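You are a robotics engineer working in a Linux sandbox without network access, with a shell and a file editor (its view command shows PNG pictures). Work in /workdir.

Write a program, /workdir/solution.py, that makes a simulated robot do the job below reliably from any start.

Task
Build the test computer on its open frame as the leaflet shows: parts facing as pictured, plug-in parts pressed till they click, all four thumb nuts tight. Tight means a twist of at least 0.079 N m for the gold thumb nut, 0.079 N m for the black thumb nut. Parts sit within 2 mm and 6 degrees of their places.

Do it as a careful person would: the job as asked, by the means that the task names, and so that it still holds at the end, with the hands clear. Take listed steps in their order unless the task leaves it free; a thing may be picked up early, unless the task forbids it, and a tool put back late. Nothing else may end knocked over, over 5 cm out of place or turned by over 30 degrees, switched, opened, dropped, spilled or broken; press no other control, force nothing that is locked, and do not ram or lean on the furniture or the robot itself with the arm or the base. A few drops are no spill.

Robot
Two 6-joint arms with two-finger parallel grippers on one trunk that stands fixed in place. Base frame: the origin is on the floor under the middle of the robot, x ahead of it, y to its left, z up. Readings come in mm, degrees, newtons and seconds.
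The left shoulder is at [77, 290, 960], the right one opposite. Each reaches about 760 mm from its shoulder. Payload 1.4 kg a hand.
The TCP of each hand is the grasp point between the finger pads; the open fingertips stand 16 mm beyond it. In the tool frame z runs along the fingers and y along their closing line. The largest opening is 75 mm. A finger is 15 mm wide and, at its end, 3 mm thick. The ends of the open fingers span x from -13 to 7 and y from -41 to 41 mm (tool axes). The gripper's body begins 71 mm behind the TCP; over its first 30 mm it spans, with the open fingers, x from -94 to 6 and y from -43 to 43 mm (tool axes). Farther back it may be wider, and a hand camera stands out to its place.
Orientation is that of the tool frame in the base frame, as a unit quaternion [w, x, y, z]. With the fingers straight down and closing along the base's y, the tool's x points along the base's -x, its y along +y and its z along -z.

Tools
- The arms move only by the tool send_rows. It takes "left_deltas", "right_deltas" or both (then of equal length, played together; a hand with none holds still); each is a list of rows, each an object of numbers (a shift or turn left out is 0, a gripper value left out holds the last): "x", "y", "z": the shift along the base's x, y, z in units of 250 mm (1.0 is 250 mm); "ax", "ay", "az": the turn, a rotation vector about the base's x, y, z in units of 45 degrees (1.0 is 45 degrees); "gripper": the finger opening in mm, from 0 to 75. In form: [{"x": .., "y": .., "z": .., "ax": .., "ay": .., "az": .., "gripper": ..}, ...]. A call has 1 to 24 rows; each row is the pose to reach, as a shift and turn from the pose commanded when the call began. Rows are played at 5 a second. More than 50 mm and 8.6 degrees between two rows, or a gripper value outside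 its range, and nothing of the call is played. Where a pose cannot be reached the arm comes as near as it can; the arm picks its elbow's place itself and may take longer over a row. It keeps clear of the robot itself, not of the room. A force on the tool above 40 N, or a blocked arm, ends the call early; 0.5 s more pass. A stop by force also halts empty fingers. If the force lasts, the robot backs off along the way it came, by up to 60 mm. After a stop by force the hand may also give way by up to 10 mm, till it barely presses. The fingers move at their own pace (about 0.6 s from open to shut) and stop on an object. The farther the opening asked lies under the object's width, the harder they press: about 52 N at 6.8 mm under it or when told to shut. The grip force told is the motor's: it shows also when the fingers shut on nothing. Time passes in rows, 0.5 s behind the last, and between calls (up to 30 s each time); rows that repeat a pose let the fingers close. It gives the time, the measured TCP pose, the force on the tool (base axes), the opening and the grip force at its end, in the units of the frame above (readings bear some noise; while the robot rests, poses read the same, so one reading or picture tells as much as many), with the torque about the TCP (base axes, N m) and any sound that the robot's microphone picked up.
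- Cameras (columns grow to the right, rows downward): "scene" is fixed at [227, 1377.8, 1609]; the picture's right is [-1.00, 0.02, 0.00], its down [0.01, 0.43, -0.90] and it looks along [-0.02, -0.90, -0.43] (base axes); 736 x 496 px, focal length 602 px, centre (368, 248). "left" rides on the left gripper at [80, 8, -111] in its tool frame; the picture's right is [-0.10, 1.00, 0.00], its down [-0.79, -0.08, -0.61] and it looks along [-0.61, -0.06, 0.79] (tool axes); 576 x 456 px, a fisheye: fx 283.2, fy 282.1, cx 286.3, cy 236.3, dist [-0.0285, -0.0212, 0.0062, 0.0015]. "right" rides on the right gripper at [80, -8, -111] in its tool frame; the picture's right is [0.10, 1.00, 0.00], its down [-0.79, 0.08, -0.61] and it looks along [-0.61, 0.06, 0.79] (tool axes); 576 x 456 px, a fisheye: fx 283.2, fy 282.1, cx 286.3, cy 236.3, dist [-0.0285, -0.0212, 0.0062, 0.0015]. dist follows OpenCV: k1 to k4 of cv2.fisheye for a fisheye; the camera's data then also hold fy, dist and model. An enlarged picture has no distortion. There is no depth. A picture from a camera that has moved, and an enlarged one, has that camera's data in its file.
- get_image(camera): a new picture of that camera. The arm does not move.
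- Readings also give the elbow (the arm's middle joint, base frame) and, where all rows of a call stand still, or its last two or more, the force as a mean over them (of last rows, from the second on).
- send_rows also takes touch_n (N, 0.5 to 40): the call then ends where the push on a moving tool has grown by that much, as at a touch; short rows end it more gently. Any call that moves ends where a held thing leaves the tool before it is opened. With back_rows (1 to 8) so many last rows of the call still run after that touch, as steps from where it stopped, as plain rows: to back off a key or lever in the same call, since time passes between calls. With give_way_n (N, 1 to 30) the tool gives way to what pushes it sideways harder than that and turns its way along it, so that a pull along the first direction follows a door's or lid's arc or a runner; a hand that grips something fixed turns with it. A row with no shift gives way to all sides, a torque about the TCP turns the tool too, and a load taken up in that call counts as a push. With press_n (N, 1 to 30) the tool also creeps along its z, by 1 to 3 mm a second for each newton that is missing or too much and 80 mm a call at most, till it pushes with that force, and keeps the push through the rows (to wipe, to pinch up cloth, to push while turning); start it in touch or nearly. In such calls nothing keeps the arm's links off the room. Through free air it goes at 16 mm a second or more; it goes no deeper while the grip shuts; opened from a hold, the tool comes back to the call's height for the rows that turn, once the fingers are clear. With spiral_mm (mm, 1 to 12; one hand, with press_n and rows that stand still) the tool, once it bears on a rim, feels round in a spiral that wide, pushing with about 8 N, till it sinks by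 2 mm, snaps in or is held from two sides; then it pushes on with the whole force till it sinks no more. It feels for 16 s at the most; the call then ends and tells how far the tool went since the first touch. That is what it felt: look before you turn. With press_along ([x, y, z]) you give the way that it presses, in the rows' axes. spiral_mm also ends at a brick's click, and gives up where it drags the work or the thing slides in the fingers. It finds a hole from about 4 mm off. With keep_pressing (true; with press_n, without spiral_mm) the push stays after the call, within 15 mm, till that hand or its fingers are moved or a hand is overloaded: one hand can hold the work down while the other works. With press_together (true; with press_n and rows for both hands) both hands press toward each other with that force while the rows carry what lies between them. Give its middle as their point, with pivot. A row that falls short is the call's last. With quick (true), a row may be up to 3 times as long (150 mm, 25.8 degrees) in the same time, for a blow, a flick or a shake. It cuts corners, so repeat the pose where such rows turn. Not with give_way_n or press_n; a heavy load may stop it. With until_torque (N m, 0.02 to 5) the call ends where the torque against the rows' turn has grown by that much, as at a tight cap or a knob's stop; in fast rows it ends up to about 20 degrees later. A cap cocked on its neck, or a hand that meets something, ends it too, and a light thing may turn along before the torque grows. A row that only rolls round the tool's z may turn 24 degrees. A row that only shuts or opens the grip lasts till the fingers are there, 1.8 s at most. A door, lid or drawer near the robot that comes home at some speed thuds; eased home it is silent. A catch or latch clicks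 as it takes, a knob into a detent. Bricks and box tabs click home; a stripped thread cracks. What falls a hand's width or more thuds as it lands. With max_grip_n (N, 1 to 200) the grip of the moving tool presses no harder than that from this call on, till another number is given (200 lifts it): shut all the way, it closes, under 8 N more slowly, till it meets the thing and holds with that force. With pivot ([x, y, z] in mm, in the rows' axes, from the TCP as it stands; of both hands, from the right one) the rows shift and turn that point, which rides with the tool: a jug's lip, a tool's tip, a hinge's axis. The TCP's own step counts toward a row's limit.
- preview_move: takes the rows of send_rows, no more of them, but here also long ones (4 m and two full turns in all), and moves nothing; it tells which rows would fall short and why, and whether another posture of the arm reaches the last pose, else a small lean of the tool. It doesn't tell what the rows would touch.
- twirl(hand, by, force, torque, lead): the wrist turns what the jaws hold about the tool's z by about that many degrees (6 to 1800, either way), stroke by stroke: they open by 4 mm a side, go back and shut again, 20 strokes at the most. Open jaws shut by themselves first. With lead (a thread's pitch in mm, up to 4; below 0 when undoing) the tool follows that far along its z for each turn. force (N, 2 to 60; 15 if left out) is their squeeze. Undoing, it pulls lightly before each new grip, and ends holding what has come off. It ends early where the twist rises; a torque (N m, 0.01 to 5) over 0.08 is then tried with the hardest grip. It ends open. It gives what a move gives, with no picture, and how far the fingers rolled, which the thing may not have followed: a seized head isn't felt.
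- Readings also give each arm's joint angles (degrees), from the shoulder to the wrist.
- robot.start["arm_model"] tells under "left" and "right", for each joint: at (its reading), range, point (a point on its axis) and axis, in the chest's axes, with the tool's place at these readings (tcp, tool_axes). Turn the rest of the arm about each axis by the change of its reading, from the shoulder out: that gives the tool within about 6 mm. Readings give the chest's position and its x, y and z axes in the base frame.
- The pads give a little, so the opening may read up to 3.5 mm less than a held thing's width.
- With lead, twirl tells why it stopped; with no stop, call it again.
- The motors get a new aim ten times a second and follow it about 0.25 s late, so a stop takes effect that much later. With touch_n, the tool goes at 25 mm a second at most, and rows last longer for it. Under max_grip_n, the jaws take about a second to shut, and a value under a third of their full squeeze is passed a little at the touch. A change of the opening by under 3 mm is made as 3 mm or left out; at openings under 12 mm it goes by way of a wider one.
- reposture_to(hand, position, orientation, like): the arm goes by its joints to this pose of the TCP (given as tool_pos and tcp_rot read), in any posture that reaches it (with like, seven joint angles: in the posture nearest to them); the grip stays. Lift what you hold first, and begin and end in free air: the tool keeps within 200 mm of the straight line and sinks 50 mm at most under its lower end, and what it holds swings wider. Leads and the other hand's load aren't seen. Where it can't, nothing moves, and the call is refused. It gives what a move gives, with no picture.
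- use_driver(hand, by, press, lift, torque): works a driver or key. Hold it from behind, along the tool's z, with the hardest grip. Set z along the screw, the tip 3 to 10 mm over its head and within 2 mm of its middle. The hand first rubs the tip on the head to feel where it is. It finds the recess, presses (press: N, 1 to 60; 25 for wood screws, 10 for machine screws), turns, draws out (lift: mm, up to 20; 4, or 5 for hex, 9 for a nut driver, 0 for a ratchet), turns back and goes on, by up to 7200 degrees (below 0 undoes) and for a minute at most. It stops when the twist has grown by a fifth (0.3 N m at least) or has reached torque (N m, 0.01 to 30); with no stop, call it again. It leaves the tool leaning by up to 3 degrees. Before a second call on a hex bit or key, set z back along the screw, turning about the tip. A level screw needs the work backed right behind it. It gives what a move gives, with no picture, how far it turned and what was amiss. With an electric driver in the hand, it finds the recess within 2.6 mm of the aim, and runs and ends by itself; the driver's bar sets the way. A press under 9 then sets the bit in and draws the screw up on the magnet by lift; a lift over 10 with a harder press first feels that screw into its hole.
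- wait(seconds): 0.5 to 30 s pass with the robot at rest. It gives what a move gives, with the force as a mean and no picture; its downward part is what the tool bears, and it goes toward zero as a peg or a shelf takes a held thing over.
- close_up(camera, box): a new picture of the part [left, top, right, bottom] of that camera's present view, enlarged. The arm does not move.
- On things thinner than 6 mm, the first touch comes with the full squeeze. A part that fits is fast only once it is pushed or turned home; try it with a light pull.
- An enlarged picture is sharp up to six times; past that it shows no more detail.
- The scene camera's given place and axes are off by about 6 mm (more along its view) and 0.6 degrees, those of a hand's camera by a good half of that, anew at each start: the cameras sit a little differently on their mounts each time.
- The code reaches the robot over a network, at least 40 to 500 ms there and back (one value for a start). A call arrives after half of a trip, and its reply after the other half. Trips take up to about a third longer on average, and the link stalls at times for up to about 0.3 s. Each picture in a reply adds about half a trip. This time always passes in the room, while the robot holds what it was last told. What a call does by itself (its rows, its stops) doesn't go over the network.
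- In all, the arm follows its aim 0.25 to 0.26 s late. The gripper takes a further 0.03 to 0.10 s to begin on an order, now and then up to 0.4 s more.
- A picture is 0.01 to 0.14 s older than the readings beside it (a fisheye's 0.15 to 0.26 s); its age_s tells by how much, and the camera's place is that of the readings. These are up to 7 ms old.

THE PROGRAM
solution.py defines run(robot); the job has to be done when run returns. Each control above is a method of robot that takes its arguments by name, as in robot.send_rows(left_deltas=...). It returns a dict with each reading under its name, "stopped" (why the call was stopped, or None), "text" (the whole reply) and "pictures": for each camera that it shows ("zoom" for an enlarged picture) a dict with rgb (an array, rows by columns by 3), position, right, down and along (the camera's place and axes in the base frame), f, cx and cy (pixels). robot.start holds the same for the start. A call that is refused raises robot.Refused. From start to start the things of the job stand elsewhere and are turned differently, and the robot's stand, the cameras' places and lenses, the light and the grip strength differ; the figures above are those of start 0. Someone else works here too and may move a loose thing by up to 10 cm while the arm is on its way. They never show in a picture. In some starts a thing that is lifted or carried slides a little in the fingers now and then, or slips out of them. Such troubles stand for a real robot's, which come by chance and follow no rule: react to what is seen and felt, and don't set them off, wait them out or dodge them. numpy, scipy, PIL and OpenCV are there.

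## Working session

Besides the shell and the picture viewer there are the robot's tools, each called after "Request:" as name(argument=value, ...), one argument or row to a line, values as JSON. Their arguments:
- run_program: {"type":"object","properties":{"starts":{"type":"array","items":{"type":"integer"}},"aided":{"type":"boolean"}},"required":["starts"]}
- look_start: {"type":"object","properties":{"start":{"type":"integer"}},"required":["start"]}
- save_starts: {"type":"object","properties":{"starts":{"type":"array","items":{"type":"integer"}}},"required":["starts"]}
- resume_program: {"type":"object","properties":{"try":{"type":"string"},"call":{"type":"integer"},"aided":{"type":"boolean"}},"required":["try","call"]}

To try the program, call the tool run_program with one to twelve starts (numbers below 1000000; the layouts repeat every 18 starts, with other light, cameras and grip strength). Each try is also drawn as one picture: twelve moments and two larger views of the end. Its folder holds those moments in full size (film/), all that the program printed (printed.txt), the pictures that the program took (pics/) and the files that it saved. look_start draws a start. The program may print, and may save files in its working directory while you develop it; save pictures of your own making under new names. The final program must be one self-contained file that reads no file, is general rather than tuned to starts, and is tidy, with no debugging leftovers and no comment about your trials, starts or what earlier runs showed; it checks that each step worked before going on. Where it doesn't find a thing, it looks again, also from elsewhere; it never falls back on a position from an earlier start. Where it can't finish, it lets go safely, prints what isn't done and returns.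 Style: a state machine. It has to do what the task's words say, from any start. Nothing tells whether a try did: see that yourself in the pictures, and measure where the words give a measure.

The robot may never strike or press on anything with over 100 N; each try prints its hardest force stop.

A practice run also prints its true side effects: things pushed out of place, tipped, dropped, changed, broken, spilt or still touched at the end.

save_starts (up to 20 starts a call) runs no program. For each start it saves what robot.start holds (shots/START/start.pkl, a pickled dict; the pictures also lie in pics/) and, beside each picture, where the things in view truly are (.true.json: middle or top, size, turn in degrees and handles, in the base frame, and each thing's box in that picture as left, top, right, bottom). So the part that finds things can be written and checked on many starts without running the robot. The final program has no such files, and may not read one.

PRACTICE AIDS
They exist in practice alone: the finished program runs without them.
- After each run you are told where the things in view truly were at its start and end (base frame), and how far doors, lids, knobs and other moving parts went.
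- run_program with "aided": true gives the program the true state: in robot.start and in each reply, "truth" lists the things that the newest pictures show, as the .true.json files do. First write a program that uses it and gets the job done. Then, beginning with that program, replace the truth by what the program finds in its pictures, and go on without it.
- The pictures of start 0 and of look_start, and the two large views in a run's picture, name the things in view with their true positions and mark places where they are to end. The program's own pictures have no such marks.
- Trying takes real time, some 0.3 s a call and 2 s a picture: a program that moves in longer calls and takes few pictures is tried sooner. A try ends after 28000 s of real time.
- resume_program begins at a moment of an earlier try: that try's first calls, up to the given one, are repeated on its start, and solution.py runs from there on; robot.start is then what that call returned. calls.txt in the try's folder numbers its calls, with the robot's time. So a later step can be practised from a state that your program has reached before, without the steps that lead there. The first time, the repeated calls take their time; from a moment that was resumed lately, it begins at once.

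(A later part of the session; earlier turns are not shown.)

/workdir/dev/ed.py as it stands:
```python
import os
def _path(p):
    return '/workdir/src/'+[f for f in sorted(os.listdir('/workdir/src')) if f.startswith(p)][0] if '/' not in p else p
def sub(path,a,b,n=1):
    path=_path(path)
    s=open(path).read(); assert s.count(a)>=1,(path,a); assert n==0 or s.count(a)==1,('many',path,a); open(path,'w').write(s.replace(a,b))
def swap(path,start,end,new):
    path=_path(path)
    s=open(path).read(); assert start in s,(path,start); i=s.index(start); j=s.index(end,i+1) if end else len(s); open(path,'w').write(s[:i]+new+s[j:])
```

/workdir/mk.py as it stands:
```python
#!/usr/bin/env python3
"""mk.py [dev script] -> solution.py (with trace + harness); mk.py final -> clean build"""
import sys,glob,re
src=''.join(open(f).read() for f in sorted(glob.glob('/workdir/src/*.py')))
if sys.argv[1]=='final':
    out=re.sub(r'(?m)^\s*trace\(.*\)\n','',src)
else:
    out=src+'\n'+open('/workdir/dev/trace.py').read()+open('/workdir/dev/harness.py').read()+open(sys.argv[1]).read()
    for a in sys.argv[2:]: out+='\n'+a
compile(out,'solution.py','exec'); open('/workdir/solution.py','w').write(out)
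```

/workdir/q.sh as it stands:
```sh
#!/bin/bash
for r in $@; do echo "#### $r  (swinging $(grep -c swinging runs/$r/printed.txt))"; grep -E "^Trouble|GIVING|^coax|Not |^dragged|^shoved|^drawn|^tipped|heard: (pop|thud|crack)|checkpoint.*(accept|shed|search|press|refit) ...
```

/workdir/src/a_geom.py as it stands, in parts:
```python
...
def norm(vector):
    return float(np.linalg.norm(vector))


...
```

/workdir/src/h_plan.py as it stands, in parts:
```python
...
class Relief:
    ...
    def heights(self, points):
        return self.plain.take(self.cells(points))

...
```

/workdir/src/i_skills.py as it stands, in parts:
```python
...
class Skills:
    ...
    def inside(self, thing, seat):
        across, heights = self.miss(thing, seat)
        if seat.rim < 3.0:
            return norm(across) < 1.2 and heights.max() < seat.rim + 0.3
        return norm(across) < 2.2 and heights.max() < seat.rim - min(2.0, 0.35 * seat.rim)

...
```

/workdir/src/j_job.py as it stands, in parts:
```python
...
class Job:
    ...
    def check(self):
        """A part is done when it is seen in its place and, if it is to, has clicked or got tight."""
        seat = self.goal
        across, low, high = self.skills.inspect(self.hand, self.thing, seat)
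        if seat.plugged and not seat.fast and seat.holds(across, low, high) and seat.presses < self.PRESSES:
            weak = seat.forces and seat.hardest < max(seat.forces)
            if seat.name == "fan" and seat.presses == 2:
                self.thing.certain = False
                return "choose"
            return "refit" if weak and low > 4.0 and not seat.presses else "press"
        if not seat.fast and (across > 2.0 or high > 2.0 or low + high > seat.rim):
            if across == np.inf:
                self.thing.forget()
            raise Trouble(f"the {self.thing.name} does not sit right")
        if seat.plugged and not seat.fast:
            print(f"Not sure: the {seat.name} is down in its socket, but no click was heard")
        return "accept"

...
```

```bash
cd /workdir; cat src/f_arm.py; grep -n "processor" -A6 src/d_models.py src/d_parts.py | head -80
```

```text
# ---------------------------------------------------------------------- arms

SHUT_TIPS = oblong((-5.9, 6.6), (-2.8, 2.8), TIP)


class Trouble(Exception):
    """A step did not go as it should."""


class Arm:
    """One arm. Poses given to it are true ones: it allows for calibration, friction, load and soft joints."""

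    STIFFNESS = np.array([80.0, 80.0, 80.0, 10.0, 10.0, 10.0]) * 1000 * np.pi / 180
    LAG = np.array([0.25, 0.75, 0.6, 0.55, 0.45, 0.33])
    RUN_UP = np.array([0.35, 0.8, 0.8, 0.8, 0.7, 0.7])
    PACE = np.array([0.2, 0.12, 0.12, 0.16, 0.2, 1.0])

    def __init__(self, robot, side, belief):
        self.robot, self.side, self.chain = robot, side, Chain(side)
        self.posture, self.clicked = Posture(np.zeros(6), np.zeros(6)), False
        self.note(robot.start)
        self.aim = self.posture.q.copy()
        self.lens = View(robot.start["pictures"][side])
        self.calibration = Calibration(self.chain, inverse(self.chain.tool(self.aim)) @ self.lens.read, belief)
        self.leads = np.array([-self.LAG, self.LAG])
        self.resting = self.chain.joints(pose((350, 430 * self.chain.mirror, 1000), hand_axes(10 * self.chain.mirror, 8)))
        self.goal, self.load, self.gain, self.oriented, self.watching = self.aim.copy(), None, np.ones(3), False, False

    @property
    def tool(self):
        return self.calibration.tool(self.posture)

    @property
    def eye(self):
        return self.calibration.eye(self.posture)

    def note(self, reply):
        w, x, y, z = reply[self.side + "_tcp_rot"]
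        self.posture.q = self.chain.joints(pose(reply[self.side + "_tool_pos"], Rotation.from_quat((x, y, z, w)).as_matrix()))
        self.opening, self.force = reply[self.side + "_gripper_width"], np.array(reply[self.side + "_ft_force"])
        self.moment = np.array(reply[self.side + "_moment"])
        self.reply, self.heard = reply, " ".join(line for line in reply["text"].splitlines() if line.startswith("heard"))
        for sound in re.findall("click|snap|pop", self.heard):
            self.clicked = sound != "pop"

    def picture(self, box=None):
        """A picture, or an enlarged part of one, taken while the arm is at rest."""
        for _ in range(4):
            if box is None:
                picture = self.robot.get_image(camera=self.side)["pictures"][self.side]
            else:
                picture = self.robot.close_up(camera=self.side, box=[float(edge) for edge in box])["pictures"]["zoom"]
            view, before = View(picture, gain=self.gain), self.posture.q
            self.posture.q = self.chain.joints(view.read @ inverse(self.calibration.mount))
            if np.abs(self.posture.q - before).max() < 0.4:
                break
            trace("swinging", self.posture.q - before)
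        self.calibration.wander(1.0)
        view.eye = self.eye
        return view

    def yielding(self, q, force, point):
        """Degrees that the joints give way to a force at a point in the tool frame."""
        points, hinges, tool = self.chain.links(q)
        return (np.cross(apply(tool, point) - points, force) * hinges).sum(1) / self.STIFFNESS

    def command(self, q, way):
        """The joint command under which the arm stops at q when it comes from a given side."""
        aim = q + self.leads.mean(0) + way * (self.leads[1] - self.leads[0]) / 2
        if self.load is not None:
            aim = aim + self.yielding(q, UP * self.load.kind.weight, apply(self.load.local, self.load.kind.centre))
        return aim

    def play(self, aims, opening=None, **options):
        """Sends joint commands as rows."""
        aims = [np.clip(aim, np.maximum(JOINT_LOW, (-180, -180, LEAST_BEND - 6.0, -180, -180, -180)) + 0.1, JOINT_HIGH - 0.1) for aim in aims]
        longest = np.array([46.0, 8.2]) * (3 if options.get("quick") else 1)
        tools = [self.chain.tool(aim) for aim in (self.aim, *aims)]
        counts = [math.floor((gap(a, b) / longest).max()) + 1 for a, b in zip(tools, tools[1:])]
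        aims = [aim for a, b, count in zip([self.aim, *aims], aims, counts) for aim in np.linspace(a, b, count + 1)[1:]]
        while aims:
            part, aims, start = aims[:24], aims[24:], self.chain.tool(self.aim)
            steps = [np.r_[(tool[:3, 3] - start[:3, 3]) / 250, turn_of(tool[:3, :3] @ start[:3, :3].T) / 45]
                     for tool in map(self.chain.tool, part)]
            rows = [dict(zip(("x", "y", "z", "ax", "ay", "az"), map(float, step))) for step in steps]
            if opening is not None:
                rows[0]["gripper"] = opening
            self.note(self.robot.send_rows(**{self.side + "_deltas": rows}, **options))
            self.calibration.wander(np.abs(part[-1] - self.aim).max())
            for aim in part:
                self.posture.trend = np.clip(self.posture.trend + (aim - self.aim) / self.LAG, -1, 1)
                self.aim = aim
            if self.reply["stopped"] or "out of reach" in self.reply["text"]:
                reason = self.reply["stopped"] or "out of reach"
                self.relax()
                raise Trouble(f"the {self.side} arm was stopped: {reason}")

    def relax(self):
        """Makes the present pose the commanded one."""
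        self.aim, self.goal = self.posture.q.copy(), self.posture.q.copy()
        tool = self.chain.tool(self.aim)
        x, y, z, w = Rotation.from_matrix(tool[:3, :3]).as_quat()
        self.note(self.robot.reposture_to(hand=self.side, position=tool[:3, 3].tolist(), orientation=[w, x, y, z]))

    def timed(self, aims, speed):
        """Rows along a string of commands, of so many millimetres at most, that go gently at the ends and near full stretch."""
        aims = np.array([self.aim, *aims])
        shares = np.linspace(0, 1, 9)[1:, None]
        fine = np.vstack([aims[:1], *(a + shares * (b - a) for a, b in zip(aims, aims[1:]))])
        tools = [self.chain.tool(q) for q in fine]
        steps = np.c_[[gap(a, b) for a, b in zip(tools, tools[1:])], np.abs(np.diff(fine, axis=0))]
        limits = np.r_[speed, min(7.5, speed / 3), np.maximum(speed * self.PACE, 1.5)]
        stretched = steps[:, 4] / np.interp(fine[1:, 2], (30, 55), (1.1, 5.0))
        clock = np.cumsum(np.r_[0.0, np.maximum((steps / limits).max(1), stretched) + 1e-9])
        count = math.ceil(clock[-1]) + 2
        pace = np.minimum(np.minimum(np.arange(1, count + 1), np.arange(count, 0, -1)), 3.0)
        pace = np.full(count, 1.0) if count < 5 else pace
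        while clock[-1] * pace.max() / pace.sum() > 1.0:
            pace = np.insert(pace, len(pace) // 2, pace.max())
        moments = np.cumsum(pace) / pace.sum() * clock[-1]
        rows = np.stack([np.interp(moments, clock, joint) for joint in fine.T], 1)
        return [*rows, rows[-1]]

    def commands(self, path):
        """Commands for a string of joint positions, each leading in the direction in which the joint moves."""
        aims, way, last = [], self.posture.trend, self.goal
        for q in path:
            way = np.clip(way + (q - last) / 0.1, -1, 1)
            aims.append(self.command(q, way))
            last = q
        return aims

    def follow(self, path, speed=40.0):
        rows = self.timed(self.commands(path), speed)
        self.play(rows + rows[-1:] * 2 * (speed > 20))
        self.goal = path[-1]

    def line(self, start, end):
        """Joint positions along the straight way between two poses."""
        count = math.ceil(max(gap(start, end)) / 8) + 1
        return [self.reaching(blend(start, end, share)) for share in np.linspace(0, 1, count + 1)[1:]]

    def reaching(self, tool):
        """The joint position for a pose. Where the arm is too short, the hand leans out about its own or its load's foot."""
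        def leaning(angle):
            return self.calibration.exact(turned_about(tool, foot, turn(angle * axis)))

        def spare(angle):
            q = leaning(angle)
            return min(q[2] - LEAST_BEND, JOINT_HIGH[3] - 1.0 - q[3])

        points = apply(tool, SHUT_TIPS if self.load is None else apply(self.load.local, self.load.shape.corners))
        foot, axis = points[points[:, 2] < points[:, 2].min() + 4.0].mean(0), unit(np.cross(tool[:3, 3] - self.chain.base, UP))
        return within_range(leaning(brentq(spare, 0.0, 30.0, xtol=0.02) if spare(0.0) < 0 < spare(30.0) else 0.0))

    def slide(self, tool, speed=12.0):
        self.follow(self.line(self.tool, tool), speed)

    def approach(self, tool, back):
        """Comes to a pose from a little way back, with every joint running up from a known side."""
        start = within_range(self.calibration.exact(shifted(tool, back)))
        step = self.calibration.exact(tool) - start
        way = np.where(np.abs(step) > 0.15, np.sign(step), (1, 1, 1, 1, 1, self.chain.mirror))
        q = self.calibration.exact(tool, way)
        behind = q - way * np.maximum(np.abs(step), self.RUN_UP)
        first, second, last = self.command(behind, -way), self.command(behind, way), self.command(q, way)
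        count = max(4, math.ceil(norm(back) / 6))
        rows = self.timed([first], 15.0) + [second + (last - second) * share for share in np.linspace(0, 1, count + 1)]
        self.play([*rows, last])
        self.goal = q
        if (self.tool - tool)[:3, 3] @ unit(back) < 2.5:
            self.learn_leads(q, (way > 0).astype(int))

    def learn_leads(self, q, side):
        effect = self.chain.jacobian(q) * np.repeat((1.0, 2.5), 3)[:, None]
        miss = np.clip(np.linalg.solve(effect.T @ effect + 0.8 * np.eye(6), effect.T @ effect @ (q - self.posture.q)), -1, 1)
        self.leads[side, np.arange(6)] += 0.5 * miss
        self.leads[1 - side, np.arange(6)] += 0.2 * miss
        self.leads = np.clip(self.leads, [-2.4 * self.LAG, 0 * self.LAG], [0 * self.LAG, 2.4 * self.LAG])

    def strength(self, q, point, way=-UP):
        """The hardest push at a point in the tool frame that the soft joints can keep up."""
        give = self.yielding(q, 20.0 * way, point)
        far, wide = gap(self.chain.tool(q), self.chain.tool(q + give))
        return 20.0 * min(112.0 / far, 18.5 / wide, 9.7 / abs(give[1]))

    def push(self, tool, force, point, rows=5):
        """Aims at a pose and leans toward it with a force that acts at a point in the tool frame."""
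        q = self.calibration.exact(tool)
        aim = self.command(q, np.zeros(6)) + self.yielding(q, force, point)
        far, wide = gap(self.chain.tool(self.aim), self.chain.tool(aim))
        rows = max(rows, math.ceil(max(far / 30, wide / 5)))
        self.play([self.aim + (aim - self.aim) * share for share in (*np.linspace(0, 1, rows + 1)[1:], 1.0)])
        self.goal = self.posture.q.copy()

    def thrust(self, tool, force, point):
        """Raises a push for a moment to more than the arm can keep up."""
        q = self.calibration.exact(tool)
        top = self.command(q, np.zeros(6)) + self.yielding(q, force, point)
        far, wide = gap(self.chain.tool(self.aim), self.chain.tool(top))
        rise = np.linspace(self.aim, top, math.ceil(max(far / 130, wide / 23)) + 1)
        self.play([*rise[1:], top, top, *rise[-2::-1], self.aim], quick=True)
        self.goal = self.posture.q.copy()

    def haul(self, path, force, point):
        """Moves along joint positions against a force."""
        forces = np.broadcast_to(force, (len(path), 3))
        aims = [aim + self.yielding(q, load, point) for aim, q, load in zip(self.commands(path), path, forces)]
        self.play(self.timed(aims, 6.0))
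        self.goal = self.posture.q.copy()

    def stir(self, tool, radius, force, point):
        """Presses down at a pose while going round it in ever smaller circles."""
        angles = np.radians(np.arange(0, 22 * 50, 50))
        ways = np.c_[np.cos(angles), np.sin(angles), 0 * angles]
        sizes = np.linspace(1.0, 0.25, len(ways))
        path = [self.calibration.exact(shifted(tool, radius * size * way)) for size, way in zip(sizes, ways)]
        forces = [force * (0.25 * size * np.cross(UP, way) - UP) for size, way in zip(sizes, ways)]
        aims = [aim + self.yielding(q, load, point) for aim, q, load in zip(self.commands(path), path, forces)]
        q = self.calibration.exact(tool)
        self.play([*aims, *[self.command(q, np.zeros(6)) + self.yielding(q, -force * UP, point)] * 2])
        self.goal = self.posture.q.copy()

    def spin(self, tool, angle, step, force=np.zeros(3), middle=None, opening=None):
        """Turns the hand from a pose about a vertical axis, by so many degrees a row, after setting the fingers."""
        count, middle = math.ceil(abs(angle) / step), tool[:3, 3] if middle is None else middle
        shares = np.r_[0.5, np.arange(1.5, count + 1), count + 1] / (count + 1)
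        path = [self.calibration.exact(turned_about(tool, middle, rz(angle * share))) for share in shares]
        aims = [aim + self.yielding(q, force, np.zeros(3)) for aim, q in zip(self.commands(path), path)]
        self.play([self.aim] * (opening is not None) + [*aims, aims[-1]], opening, quick=step > 7)
        self.goal = path[-1]

    def holds(self, width):
        """Whether the shut fingers stand far enough apart to have a thing of some width between them."""
        return self.opening > max(0.85 * width - 1.5, width - 7.0)

    def grip(self, opening):
        self.note(self.robot.send_rows(**{self.side + "_deltas": [{"gripper": float(np.clip(opening, 0, 75))}] * 2}))


def within_range(q):
    """The nearest joint position that the arm can take. An overstretched one is drawn in without turning the hand."""
    short = max(LEAST_BEND - q[2], 0.0)
    back = min(short, LEAST_BEND - STRAIGHT) / 2
    return np.clip(q + (0, -back, short, back - short, 0, 0), JOINT_LOW, JOINT_HIGH)
src/d_models.py:70:def processor_model():
src/d_models.py-71-    def cut(half, corner):
src/d_models.py-72-        return [(half, half), (corner - half, half), (-half, half - corner), (-half, -half), (half, -half)]
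src/d_models.py-73-
src/d_models.py-74-    stripe = [(-16.6, 5.7), (-5.7, 16.6), (-9.4, 16.6), (-16.6, 9.4)]
src/d_models.py-75-    return Shape([prism(cut(20, 7), (0, 1.6), GREEN), prism(cut(18.5, 7.3), (1.6, 4.7), SILVER),
src/d_models.py-76-                  prism(stripe, (4.7, 4.75), SCARLET)])
--
src/d_parts.py:90:    processor = [*(Pinch((0, 0, 2.3), across, 40, 26, 4.7, (4.0,)) for across in (ALONG_X, ALONG_Y)),
src/d_parts.py-91-                 Pinch((0, 0, 2.35), UP, 4.7, 37, 37, (11.0,), ALONG_X)]
src/d_parts.py-92-    contact_frame = [Pinch((0, 0, 3.5), ALONG_X, 54, 50, 7, (6.0, 8.0)),
src/d_parts.py-93-                     *(Pinch((0, side * 45, 3.5), ALONG_X, 18, 12, 7, (6.0, 8.0)) for side in (1, -1)),
src/d_parts.py-94-                     *(Pinch((side * 23, 0, 3.5), UP, 7, 50, 8, (9.0,), ALONG_X) for side in (1, -1))]
src/d_parts.py-95-    return {
src/d_parts.py-96-        "frame": Kind(frame_model(), (60, 61, 61), 24.0, spacers),
--
src/d_parts.py:100:        "processor": Kind(processor_model(), (SILVER, GREEN, SCARLET), 0.3, processor),
src/d_parts.py-101-        "contact frame": Kind(contact_frame_model(), RED, 0.3, contact_frame, 2),
src/d_parts.py-102-        "heat sink": Kind(heat_sink_model(), (34, 57, 96), 0.1, square_pinches(20, (0, 17.9)), 4, (0, 0, 7)),
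src/d_parts.py-103-        "power module": Kind(power_model(), ((175, 148, 50), GREY), 0.3, [Pinch((-8, 0.2, 24), ALONG_Y, 8.1, 30, 25),
src/d_parts.py-104-                                                                          Pinch((0, 0, 5.5), ALONG_X, 50, 8, 11, (6.5,))]),
src/d_parts.py-105-        "memory": Kind(memory_model(), (94, 72, 140), 0.3, [Pinch((0, 0, 20), ALONG_X, 7, 129, 24),
src/d_parts.py-106-                                                            Pinch((0, 0, 16.4), UP, 32.8, 50, 6.8, (5.8,), ALONG_X)]),
```

```bash
cd /workdir; mkdir -p old/ctx25; cp src/*.py old/ctx25/; python3 - <<'E'
exec(open('/workdir/dev/ed.py').read())
sub('i_skills',"return norm(across) < 1.2 and heights.max() < seat.rim + 0.3","return norm(across) < 1.2 and heights.max() < seat.rim - 0.3")
sub('j_job',"(across > 2.0 or high > 2.0 or low + high > seat.rim)","(across > 2.0 or high > min(2.0, 0.52 * seat.rim) or low + high > seat.rim)")
E
cat dev/harness.py dev/go.py | head -150; ./mk.py dev/go.py "OPT.update(patience=7,cap=6000)"
```

```text
import io, sys, types
class Proxy:
    def __init__(s,robot,n=0): s.t=0; s.text=robot.start.get('text',''); s._r=robot; s.n=n; s.start=robot.start; s.Refused=robot.Refused
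    def __getattr__(s,name):
        if name.startswith('_'): raise AttributeError(name)
        f=getattr(s._r,name)
        def g(**k):
            s.n+=1; r=f(**k); s.t=r.get('t',s.t); s.text=r.get('text','')
            h=[l for l in r.get('text','').splitlines() if l.startswith('heard')]
            if h or r.get('stopped') or 'out of reach' in r.get('text',''): print('   #%d %s %s %s'%(s.n,name,h,r.get('stopped')),[l for l in r['text'].splitlines() if 'reach' in l or 'body' in l])
            return r
        return g
G=globals()
class Pk(pickle.Pickler):
    def persistent_id(s,o):
        if isinstance(o,Proxy): return 'robot'
        if isinstance(o,type) and G.get(o.__name__) is o and o.__module__==G['__name__']: return 'class:'+o.__name__
        if 'Kind' in G and isinstance(o,Kind) and getattr(o,'key',None): return 'kind:'+o.key
        if isinstance(o,np.ndarray) and o.size>200000: return 'none'
        if isinstance(o,Relief): return 'none'
class Up(pickle.Unpickler):
    def persistent_load(s,p):
        if p=='robot': return s.robot
        if p=='none': return None
        if p.startswith('kind:'): return s.kinds[p[5:]]
        return G[p[6:]]
def save(robot,obj,tag=''):
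    for n,k in obj.scene.kinds.items(): k.key=n
    with open('ck%04d.pkl'%robot.n,'wb') as f: Pk(f).dump((obj,TR['n']))
    open('ck%04d.txt'%robot.n,'w').write(robot.text)
    print('== checkpoint',robot.n,tag)
def restore(robot,run,call):
    robot=Proxy(robot,call)
    u=Up(open(glob.glob('/workdir/runs/%s*/ck%04d.pkl'%(run,call))[0],'rb')); u.robot=robot; u.kinds=catalogue()
    obj,TR['n']=u.load()
    obj.scene.__dict__.pop('bare',None); obj.scene.bench.shape=joined([(obj.scene.mat,pose()),*trays()])
    for t in obj.scene.things:
        if getattr(t,'last',None) is not None and t.last.ndim==1: t.last=pose(t.last)
    for o,d in [(obj,dict(failed=None,start_afresh=False,hand=None,lookouts=20,examinations=0,coaxings=0,set_aside=[]))]+[(t,dict(last=None,certain=True)) for t in obj.scene.things]+EXTRA(obj):
        for k,v in d.items(): o.__dict__.setdefault(k,v)
    for t in obj.scene.things:
        if t is not obj.scene.computer: t.shape=t.kind.shape
    return robot,obj
import glob
def where(scene):
    for t in scene.things: print('  %-14s'%t.name,None if t.local is None else ((t.middle-scene.bench.pose[:3,3]).round(1).tolist(),round(heading(t.pose)),round(lean(t.pose))),t.seen)
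def rel(K,thing,local):
    d=inverse(K.scene.computer.pose@local)@thing.pose; return 'rel %s %s'%(d[:3,3].round(2),turn_of(d).round(1))
def snap(K,A,points,margin=20):
    v=K.scene.zoom(A,points,margin); TR['n']+=1; cv2.imwrite('m%03d.jpg'%TR['n'],np.clip(v.rgb,0,255).astype(np.uint8)[::-1,::-1,::-1]); print('snap',TR['n'])

def drive(robot,job,until=None,stop_on_trouble=True,skip=(),patience=99,cap=4200):
    """runs the state machine with checkpoints"""
    t0=time.time()
    while job.state is not None:
        st=job.state
        if st=='choose' and job.troubles>=patience and job.steps:
            s=job.steps.pop(0); print('!!!! GIVING UP',s.name); job.troubles,job.searches,job.coaxings,job.shunned,job.start_afresh=0,0,0,[],True
            if s.name=='cooler': job.steps.pop(0)
        while job.state=='choose' and job.steps and job.steps[0].name in skip: job.steps.pop(0)
        if st not in('choose',): save(robot,job,'%s %s t=%.0f real=%.0f'%(st,job.thing and job.thing.name,robot.t,time.time()-t0))
        if until and until(job): return
        if time.time()-t0>cap: print('!!!! TIME CAP'); return
        if st=='recover' and stop_on_trouble: return
        job.advance()
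    print('END calls',robot.n,'t',robot.t,'real %.0f cpu %.0f'%(time.time()-t0,time.process_time()))
def fresh(job,keep=False):
    """new step definitions for a restored job"""
    new=seats(job.scene.computer); n=len(job.steps); 
    new=new[len(new)-n:]
    if n and job.goal is job.steps[0]:
        new[0].local=job.goal.local; new[0].__dict__.update({k:v for k,v in job.goal.__dict__.items() if k in('fast','snug')}); job.goal=new[0]
    job.steps=new

def EXTRA(job): return [(a,dict(watching=False,clicked=False)) for a in job.arms]+[(s,dict(hardest=0.,turned=0.,slant=0.)) for s in job.steps]
def which(robot,options):
    """the (run, call) among some that this resumed start is"""
    best=None
    for run,call in options:
        lines=open(glob.glob('/workdir/runs/%s*/calls.txt'%run)[0]).read().splitlines()
        t=[float(l.split()[1]) for l in lines if l.split()[0]==str(call)]
        f=glob.glob('/workdir/runs/%s*/ck%04d.txt'%(run,call))
        if 't' in robot.start and t: d=abs(robot.start['t']-t[0])
        elif f:
            import difflib; d=1-difflib.SequenceMatcher(None,open(f[0]).read(),robot.start.get('text','')).ratio()
        else: d=50
        if best is None or d<best[0]: best=d,run,call
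    print('resuming',best); return best[1:]
OPT={}
import re
def start_number():
    m=re.search(r'start(\d+)',os.getcwd()); print('cwd',os.getcwd()); return int(m.group(1)) if m else -1
DROPS={}; RNG=np.random.default_rng(5); JOB=[None]
_carry=Skills.carry_to
def _carry_to(K,arm,thing,seat):
    if thing.name not in DROPS: return _carry(K,arm,thing,seat)
    if DROPS[thing.name]>0:
        DROPS[thing.name]-=1; K.make_way(arm)
        q=within_range(arm.calibration.exact(K.place(seat)@pose((0,0,seat.rim+16))@inverse(thing.local)))
        rows=arm.timed(arm.commands(K.planner.way(arm,q)),30.); k=RNG.integers(1,max(2,int(.6*len(rows))))
        arm.play(rows[:k]); p=thing.middle
        arm.play(rows[k:k+2]+rows[k+1:k+2],min(75.,arm.opening+14)); arm.goal=arm.posture.q.copy()
        raise Trouble('DROP %s at %s'%(thing.name,p.round()))
    if not OPT.get('only') or thing.name=='mainboard': return _carry(K,arm,thing,seat)
    job=JOB[0]; print('RECOVERED',thing.name); job.steps[:]=[s for s in job.steps if s.name!=thing.name]
    job.troubles,job.searches,job.coaxings,job.shunned=-1,0,0,[]
    K.lay_down(arm); raise Trouble('next')
Skills.carry_to=_carry_to
ALL={'mainboard':1,'gold nut':2,'processor':2,'contact frame':2,'heat sink':2,'black nut':1,'power module':1,'memory':2,'cooler':1,'fan':1,'button':1,'drive':2,'card':2}
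def run(robot):
    start_number()
    if 'at' in OPT:
        robot,job=restore(robot,*(which(robot,OPT['at']) if isinstance(OPT['at'],list) else OPT['at'])); fresh(job)
        if 'state' in OPT: job.state=OPT['state']
        if 'prep' in OPT: OPT['prep'](job)
    else:
        robot=Proxy(robot); job=Job(robot)
    JOB[0]=job
    if 'per' in OPT:
        job.advance(); OPT.update(OPT['per'](job.scene.bench.pose[:2,3],job.scene.computer))
    DROPS.update(OPT.get('drops',{}))
    drive(robot,job,until=OPT.get('until'),stop_on_trouble=OPT.get('stop',False),skip=OPT.get('skip',()),patience=OPT.get('patience',99),cap=OPT.get('cap',5400))
```

Request:
run_program(
  starts=[21,20],
)

```text
start 21: the program ran to its end; ended at 2653 s after 1107 calls; force stops 2, the hardest at 40 N; side effects: none; picture: runs/063_start21/film.png
truly, at the start (base frame, mm): open test frame middle [595.0, 135.0, 756.0], turned -90.0 degrees; bare mainboard middle [615.0, 395.0, 776.0], turned -90.0 degrees; desktop processor middle [465.0, 455.0, 758.0], turned -90.0 degrees; contact frame middle [482.0, 361.0, 758.0], turned -87.0 degrees; gold thumb nut middle [419.0, 259.0, 747.0], turned -172.0 degrees; black thumb nut middle [475.0, 539.0, 747.0], turned -17.0 degrees; purple memory module middle [449.0, -110.0, 760.0], turned -90.0 degrees; gold thumb nut middle [407.0, 345.0, 747.0], turned 113.0 degrees; black thumb nut middle [456.0, 192.0, 747.0], turned -5.0 degrees; purple memory module middle [490.0, -110.0, 760.0], turned -90.0 degrees; chipset heat sink middle [456.0, 107.0, 749.0], turned -180.0 degrees; plug-in power module middle [470.0, -227.0, 763.0], turned -90.0 degrees; tower cooler middle [547.0, -327.0, 767.0], turned 19.0 degrees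; cooler fan middle [397.0, -178.0, 754.0], turned 84.0 degrees; slim graphics card middle [615.0, -230.0, 783.0], turned -90.0 degrees; test drive middle [595.0, -173.0, 794.0], turned -90.0 degrees
truly, at the end (base frame, mm): open test frame middle [481.0, 150.0, 756.0], turned -92.0 degrees; bare mainboard middle [482.0, 171.0, 777.0], turned -92.0 degrees; contact frame middle [497.0, 159.0, 772.0], turned -92.0 degrees; gold thumb nut middle [401.0, 95.0, 770.0], turned 70.0 degrees; purple memory module middle [438.0, 172.0, 781.0], turned -92.0 degrees; gold thumb nut middle [406.0, 251.0, 770.0], turned 71.0 degrees; black thumb nut middle [499.0, 200.0, 783.0], turned 74.0 degrees; purple memory module middle [419.0, 172.0, 781.0], turned -92.0 degrees; chipset heat sink middle [471.0, 224.0, 774.0], turned -1.0 degrees; start button module middle [416.0, 53.0, 762.0], turned 178.0 degrees; plug-in power module middle [476.0, 95.0, 784.0], turned -91.0 degrees; tower cooler middle [482.0, 159.0, 825.0], turned -91.0 degrees; cooler fan middle [464.0, 159.0, 841.0], turned -91.0 degrees; slim graphics card middle [500.0, 254.0, 804.0], turned -92.0 degrees; test drive middle [513.0, 48.0, 803.0], turned -92.0 degrees; yellow power lead middle [628.0, -420.0, 743.0]
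2 -1.07] 12.79 13.35 [ 0.02  0.31 -0.21  0.3   0.02  0.05]
hover [-1.07 -1.04] 10.45 10.46 [-0.12  0.12 -0.6   0.47  0.03  0.03]
hover [3.01 0.32] 13.18 13.84 [ 0.01 -0.08  0.53 -0.01 -0.12 -0.06]
hover [-0.59  0.36] 11.46 11.65 [-0.   -0.07 -0.01 -0.05 -0.08 -0.08]
lower [2.44 0.1 ] [9.34 9.84] [ 0.4  0.3 -1.6] 
bear 4.0 [-0.81  0.37] [5.57 6.15] [-0.1  0.9 -1.1] 
lower [1.   0.83] [0.45 0.66] [0.7 0.5 0.5] 
bear 6.0 [-0.61  1.31] [-0.24 -0.18] [-0.6  0.3  1.9] 
bear 12.0 [-0.21 -0.3 ] [-1.9 -1.8] [ 2.2 -0.9 10.3] 
bear 18.0 [-0.93  0.17] [-4.01 -3.91] [ 2.2  0.1 15. ] 
bear 23.0 [-1.78 -0.59] [-5.62 -5.35] [ 1.2  0.2 18.7] 
bear 27.0 [-3.15  0.32] [-8.29 -7.7 ] [ 2.1  0.4 22.9] 
== checkpoint 1083 check card t=2598 real=2988
297 meas frame         ok  q0.51 s0.52 c0.51 n249 su0.9 tw[-0.2 -0.2  0.2  0.   0.  -0.1] @[455.4 159.  740.6]
298 meas card          ok  q0.53 s0.65 c0.44 n349 su2.0 tw[-0.9  3.7 -2.4 -6.  -1.4 -0.3] @[474.4 254.5 764.8]
299 meas frame         ok  q0.49 s0.46 c0.53 n200 su1.9 tw[ 0.5 -0.2  0.1 -0.1 -0.  -0. ] @[456.2 158.9 740.5]
300 meas card          ok  q0.38 s0.57 c0.26 n125 su1.5 tw[ 0.6  0.2 -0.7 -0.  -0.2 -0. ] @[475.  254.7 764.2]
inspect [ 0.3  -0.34] -0.32 2.35
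== checkpoint 1086 press card t=2600 real=2993
301 meas frame         ok  q0.65 s0.63 c0.66 n213 su1.1 tw[-0.5  0.3 -0.2  0.  -0.  -0.1] @[455.3 159.4 740.3]
302 meas card          ok  q0.47 s0.56 c0.39 n607 su2.1 tw[-0.2  0.2  0.6 -0.3 -0.1  0.2] @[474.5 254.5 765.1]
press 14.0 0.67 [-2.52  0.73 -1.49] [-0.35  0.6   0.21] [-0.4  1.3 11.6] 
press 21.0 0.28 [-2.71  0.35 -3.56] [-0.35  0.61  0.2 ] [ 0.9  3.4 17.8] 
press 27.0 -0.15 [-4.18 -0.05 -6.72] [-0.39  1.2   0.21] [ 0.7  3.9 24.2] 
press 31.0 -0.54 [ -4.38  -0.43 -10.06] [-0.3   1.3   0.19] [ 2.1  4.1 28. ] 
press 32.62 -0.68 [ -5.06  -0.57 -12.58] [-0.46  1.46  0.21] [ 2.2  4.3 30.1] 
   #1101 send_rows ['heard: snap'] stopped in row 3 (left hand): the force on the tool passed its limit at 40 N (the readings are from after the stop); the commanded pose is now the measured one []
== checkpoint 1104 check card t=2645 real=3045
303 meas frame         ok  q0.64 s0.61 c0.67 n198 su2.1 tw[-0.7 -1.   0.4 -0.1  0.  -0.2] @[454.9 158.  740.8]
304 meas card          ok  q0.48 s0.54 c0.43 n608 su1.0 tw[ 0.3 -0.1  1.  -0.   0.3 -0. ] @[474.5 254.4 764.4]
inspect [ 0.06 -0.08] 0.58 1.01
== checkpoint 1106 accept card t=2647 real=3048
== checkpoint 1106 finish card t=2647 real=3048
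END calls 1107 t 2652.7 real 3051 cpu 253

start 20: the program crashed; ended at 845 s after 401 calls; force stops 0; side effects: none; picture: runs/063_start20/film.png
truly, at the start (base frame, mm): open test frame middle [622.0, 2.0, 756.0], turned -107.0 degrees; bare mainboard middle [615.0, 245.0, 776.0], turned -90.0 degrees; desktop processor middle [465.0, 305.0, 758.0], turned -90.0 degrees; contact frame middle [465.0, 215.0, 759.0], turned -90.0 degrees; gold thumb nut middle [474.0, 399.0, 747.0], turned 77.0 degrees; black thumb nut middle [765.0, 193.0, 747.0], turned -139.0 degrees; purple memory module middle [449.0, -260.0, 760.0], turned -90.0 degrees; gold thumb nut middle [433.0, -66.0, 747.0], turned -87.0 degrees; black thumb nut middle [409.0, 111.0, 747.0], turned 18.0 degrees; purple memory module middle [490.0, -260.0, 760.0], turned -90.0 degrees; chipset heat sink middle [461.0, -30.0, 749.0], turned 79.0 degrees; start button module middle [434.0, 31.0, 748.0], turned -67.0 degrees; plug-in power module middle [470.0, -377.0, 763.0], turned -90.0 degrees; tower cooler middle [480.0, -462.0, 767.0], turned -88.0 degrees; cooler fan middle [552.0, -230.0, 784.0], turned -90.0 degrees; slim graphics card middle [615.0, -380.0, 783.0], turned -90.0 degrees
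truly, at the end (base frame, mm): open test frame middle [475.0, 0.0, 756.0], turned -88.0 degrees; bare mainboard middle [615.0, 245.0, 776.0], turned -90.0 degrees; contact frame middle [647.0, 62.0, 743.0], turned 0.0 degrees; gold thumb nut middle [394.0, 95.0, 770.0], turned -33.0 degrees; black thumb nut middle [765.0, 193.0, 747.0], turned -139.0 degrees; purple memory module middle [449.0, -260.0, 760.0], turned -90.0 degrees; gold thumb nut middle [468.0, -349.0, 751.0], turned -45.0 degrees; purple memory module middle [490.0, -260.0, 760.0], turned -90.0 degrees; chipset heat sink middle [502.0, 210.0, 753.0], turned -90.0 degrees; start button module middle [412.0, -151.0, 748.0], turned -45.0 degrees; plug-in power module middle [470.0, -377.0, 763.0], turned -90.0 degrees; tower cooler middle [480.0, -462.0, 767.0], turned -88.0 degrees; cooler fan middle [552.0, -230.0, 784.0], turned -90.0 degrees; slim graphics card middle [615.0, -380.0, 783.0], turned -90.0 degrees; test drive middle [595.0, -323.0, 794.0], turned -90.0 degrees; yellow power lead middle [628.0, -570.0, 743.0]
2.5 [-1.01 -1.65 -1.  ] 
stroke True 1380.0 0.8 0.02 12.5 [-0.37 -0.87 -0.09] 
stroke True 1610.0 0.83 0.02 12.9 [-1.45 -2.1  -0.46] 
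stroke True 1840.0 0.31 -0.02 12.5 [ 0.18 -0.63 -0.9 ] 
stroke True 2070.0 1.52 0.18 12.5 [-0.19 -0.86 -1.41] 
stroke True 2140.0 1.52 0.11 12.5 [ 0.35 -0.94 -0.13] 
== checkpoint 399 check gold nut t=842 real=742
085 meas frame         ok  q0.66 s0.52 c0.85 n350 su0.7 tw[ 1.1 -1.   0.8 -0.1 -0.2 -0. ] @[475.9  19.1 741. ]
086 meas gold nut      ok  q0.77 s0.69 c0.86 n314 su0.6 tw[ 0.4  0.3  1.4 -0.1 -0.3 -0. ] @[394.1 115.6 763.8]
inspect [ 0.05 -0.01] 0.27 0.27
== checkpoint 401 accept gold nut t=844 real=744
Traceback (most recent call last):
  File "solution.py", line 3978, in run
    drive(robot,job,until=OPT.get('until'),stop_on_trouble=OPT.get('stop',False),skip=OPT.get('skip',()),patience=OPT.get('patience',99),cap=OPT.get('cap',5400))
    ~~~~~^^^^^^^^^^^^^^^^^^^^^^^^^^^^^^^^^^^^^^^^^^^^^^^^^^^^^^^^^^^^^^^^^^^^^^^^^^^^^^^^^^^^^^^^^^^^^^^^^^^^^^^^^^^^^^^^^^^^^^^^^^^^^^^^^^^^^^^^^^^^^^^^^^^^^^^^
  File "solution.py", line 3921, in drive
    job.advance()
    ~~~~~~~~~~~^^
  File "solution.py", line 3600, in advance
    self.state = getattr(self, self.state)()
                 ~~~~~~~~~~~~~~~~~~~~~~~~~^^
  File "solution.py", line 3783, in accept
    self.skills.join(self.thing, self.steps.pop(0))
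    ~~~~~~~~~~~~~~~~^^^^^^^^^^^^^^^^^^^^^^^^^^^^^^^
  File "solution.py", line 3577, in join
    computer.kind = Kind(computer.shape, GREEN, 0.0, rests=[pose()])
                    ~~~~^^^^^^^^^^^^^^^^^^^^^^^^^^^^^^^^^^^^^^^^^^^^
  File "solution.py", line 1025, in __init__
    self.marks = [Mark(shape, colour) for colour in np.reshape(colours, (-1, 3)).astype(float)]
                  ~~~~^^^^^^^^^^^^^^^
  File "solution.py", line 1017, in __init__
    self.at = marked[areas.argmax()].corners.mean(0) if areas.max() > 0.4 * areas.sum() else shape.middle
                                                        ~~~~~~~~~^^
ValueError: zero-size array to reduction operation maximum which has no identity
```

```bash
cd /workdir; ./q.sh 063_start20 | cut -c1-220 | head -120
```

```text
#### 063_start20  (swinging 5)
(13 searches) 
  drawn [-45.96 -45.96   0.  ] [-48.68 -52.3    2.78] (71.3898432939592, 1.8143066646022747) [ 6.9  4.2 -7.5] 8.0
  drawn [-56.29  32.5    0.  ] [-62.38  30.33   0.36] (69.21734266511905, 1.5675824640939042) [ 7.3 -6.8 -6.2] 8.0
  drawn [-35.36 -35.36   0.  ] [-39.63 -39.91   0.83] (56.04238856605123, 1.575682837966655) [ 7.7  7.2 -6.8] 8.4
  drawn [-10.61  10.61   0.  ] [-17.06  13.59   0.57] (21.47454235120793, 1.6859983463405812) [ 6.5 -6.9 -7.7] 8.4
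  drawn [ 0. 35.  0.] [-4.85 37.31  0.79] (37.46502512729298, 2.1146905189396357) [  0.  -10.7  -6.2] 8.4
  Trouble in 'make_room': the mainboard cannot be got hold of
  Trouble in 'make_room': the mainboard cannot be got hold of
  Trouble in 'make_room': the mainboard cannot be got hold of
  Trouble in 'make_room': the mainboard cannot be got hold of
  Trouble in 'make_room': the mainboard cannot be got hold of
  Trouble in 'make_room': the mainboard cannot be got hold of
  Trouble in 'make_room': the mainboard cannot be got hold of
  !!!! GIVING UP mainboard
401 accept gold nut t=844; 
  ValueError: zero-size array to reduction operation maximum which has no identity
```

```bash
cd /workdir; ./q.sh 063_start21 | cut -c1-200 | head -150
```

```text
#### 063_start21  (swinging 16)
  drawn [-48.3  -12.94   0.  ] [-45.42 -14.82   1.61] (47.875035829016944, 0.4364383819616815) [ 9.8  2.2 -5.1] 8.2
  drawn [-43.3  25.    0. ] [-51.54  23.92   2.01] (56.565338520297416, 2.0348547894965967) [ 7.5 -5.4 -7.9] 8.2
  drawn [-35.   0.   0.] [-42.47   2.03   1.51] (42.16561171809158, 2.341027526140215) [ 7.5  1.1 -6.2] 8.2
199 accept mainboard t=370; 248 accept gold nut t=517; 300 accept gold nut t=675; 323 accept processor t=728; 347 accept contact frame t=781; 375 accept heat sink t=842; 442 accept black nut t=1033; (
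  coax fan drag right -59.27 54.0 [   2.06 -116.66    0.  ] [ 375.   -285.    755.45]
  dragged [   2.06 -116.66    0.  ] [   7.89 -117.45    0.21] [-0.7  2.2  5.3]
  coax fan drag right -46.04 54.0 [ 35.63 -15.85   0.  ] [ 415.   -300.    755.95]
  dragged [ 35.63 -15.85   0.  ] [ 42.42 -17.39  -1.4 ] [-1.6  1.   4.5]
  coax fan tip_up right 7.72 0.0 None [ 422.98 -251.44  744.  ]
  tipped [ 0.44 -5.78 -1.63] [-0.6  0.5  5.4]
     #801 send_rows ['heard: pop'] None []
  bear 4.0 [-1.92 -0.51] [11.65 11.92] [ 0.1  1.  -0.6] heard: pop
807 press fan t=1942; 819 press fan t=1968; 835 press fan t=2000; 849 accept fan t=2028; 
  coax button drag left -35.16 0.0 [-123.9     1.76    0.  ] [601.31 295.47 747.98]
  dragged [-123.9     1.76    0.  ] [-139.47    3.74  -15.34] [ 2.2 -0.1  1.4]
(1 searches) 
  coax button drag left -49.05 0.0 [-70.67 -30.14   0.  ] [598.21 265.4  748.03]
  dragged [-70.67 -30.14   0.  ] [-62.89 -28.88  -1.1 ] [1.7 1.  4.5]
  coax button drag left -44.54 0.0 [-32.6   26.99   0.  ] [570.17 295.55 747.96]
  dragged [-32.6   26.99   0.  ] [-36.69  24.32  -0.96] [ 1.7 -0.4  4.4]
959 press button t=2283; 974 accept button t=2313; 1003 accept drive t=2384; 1086 press card t=2600; 1106 accept card t=2647; 
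  END calls 1107 t 2652.7 real 3051 cpu 253
```

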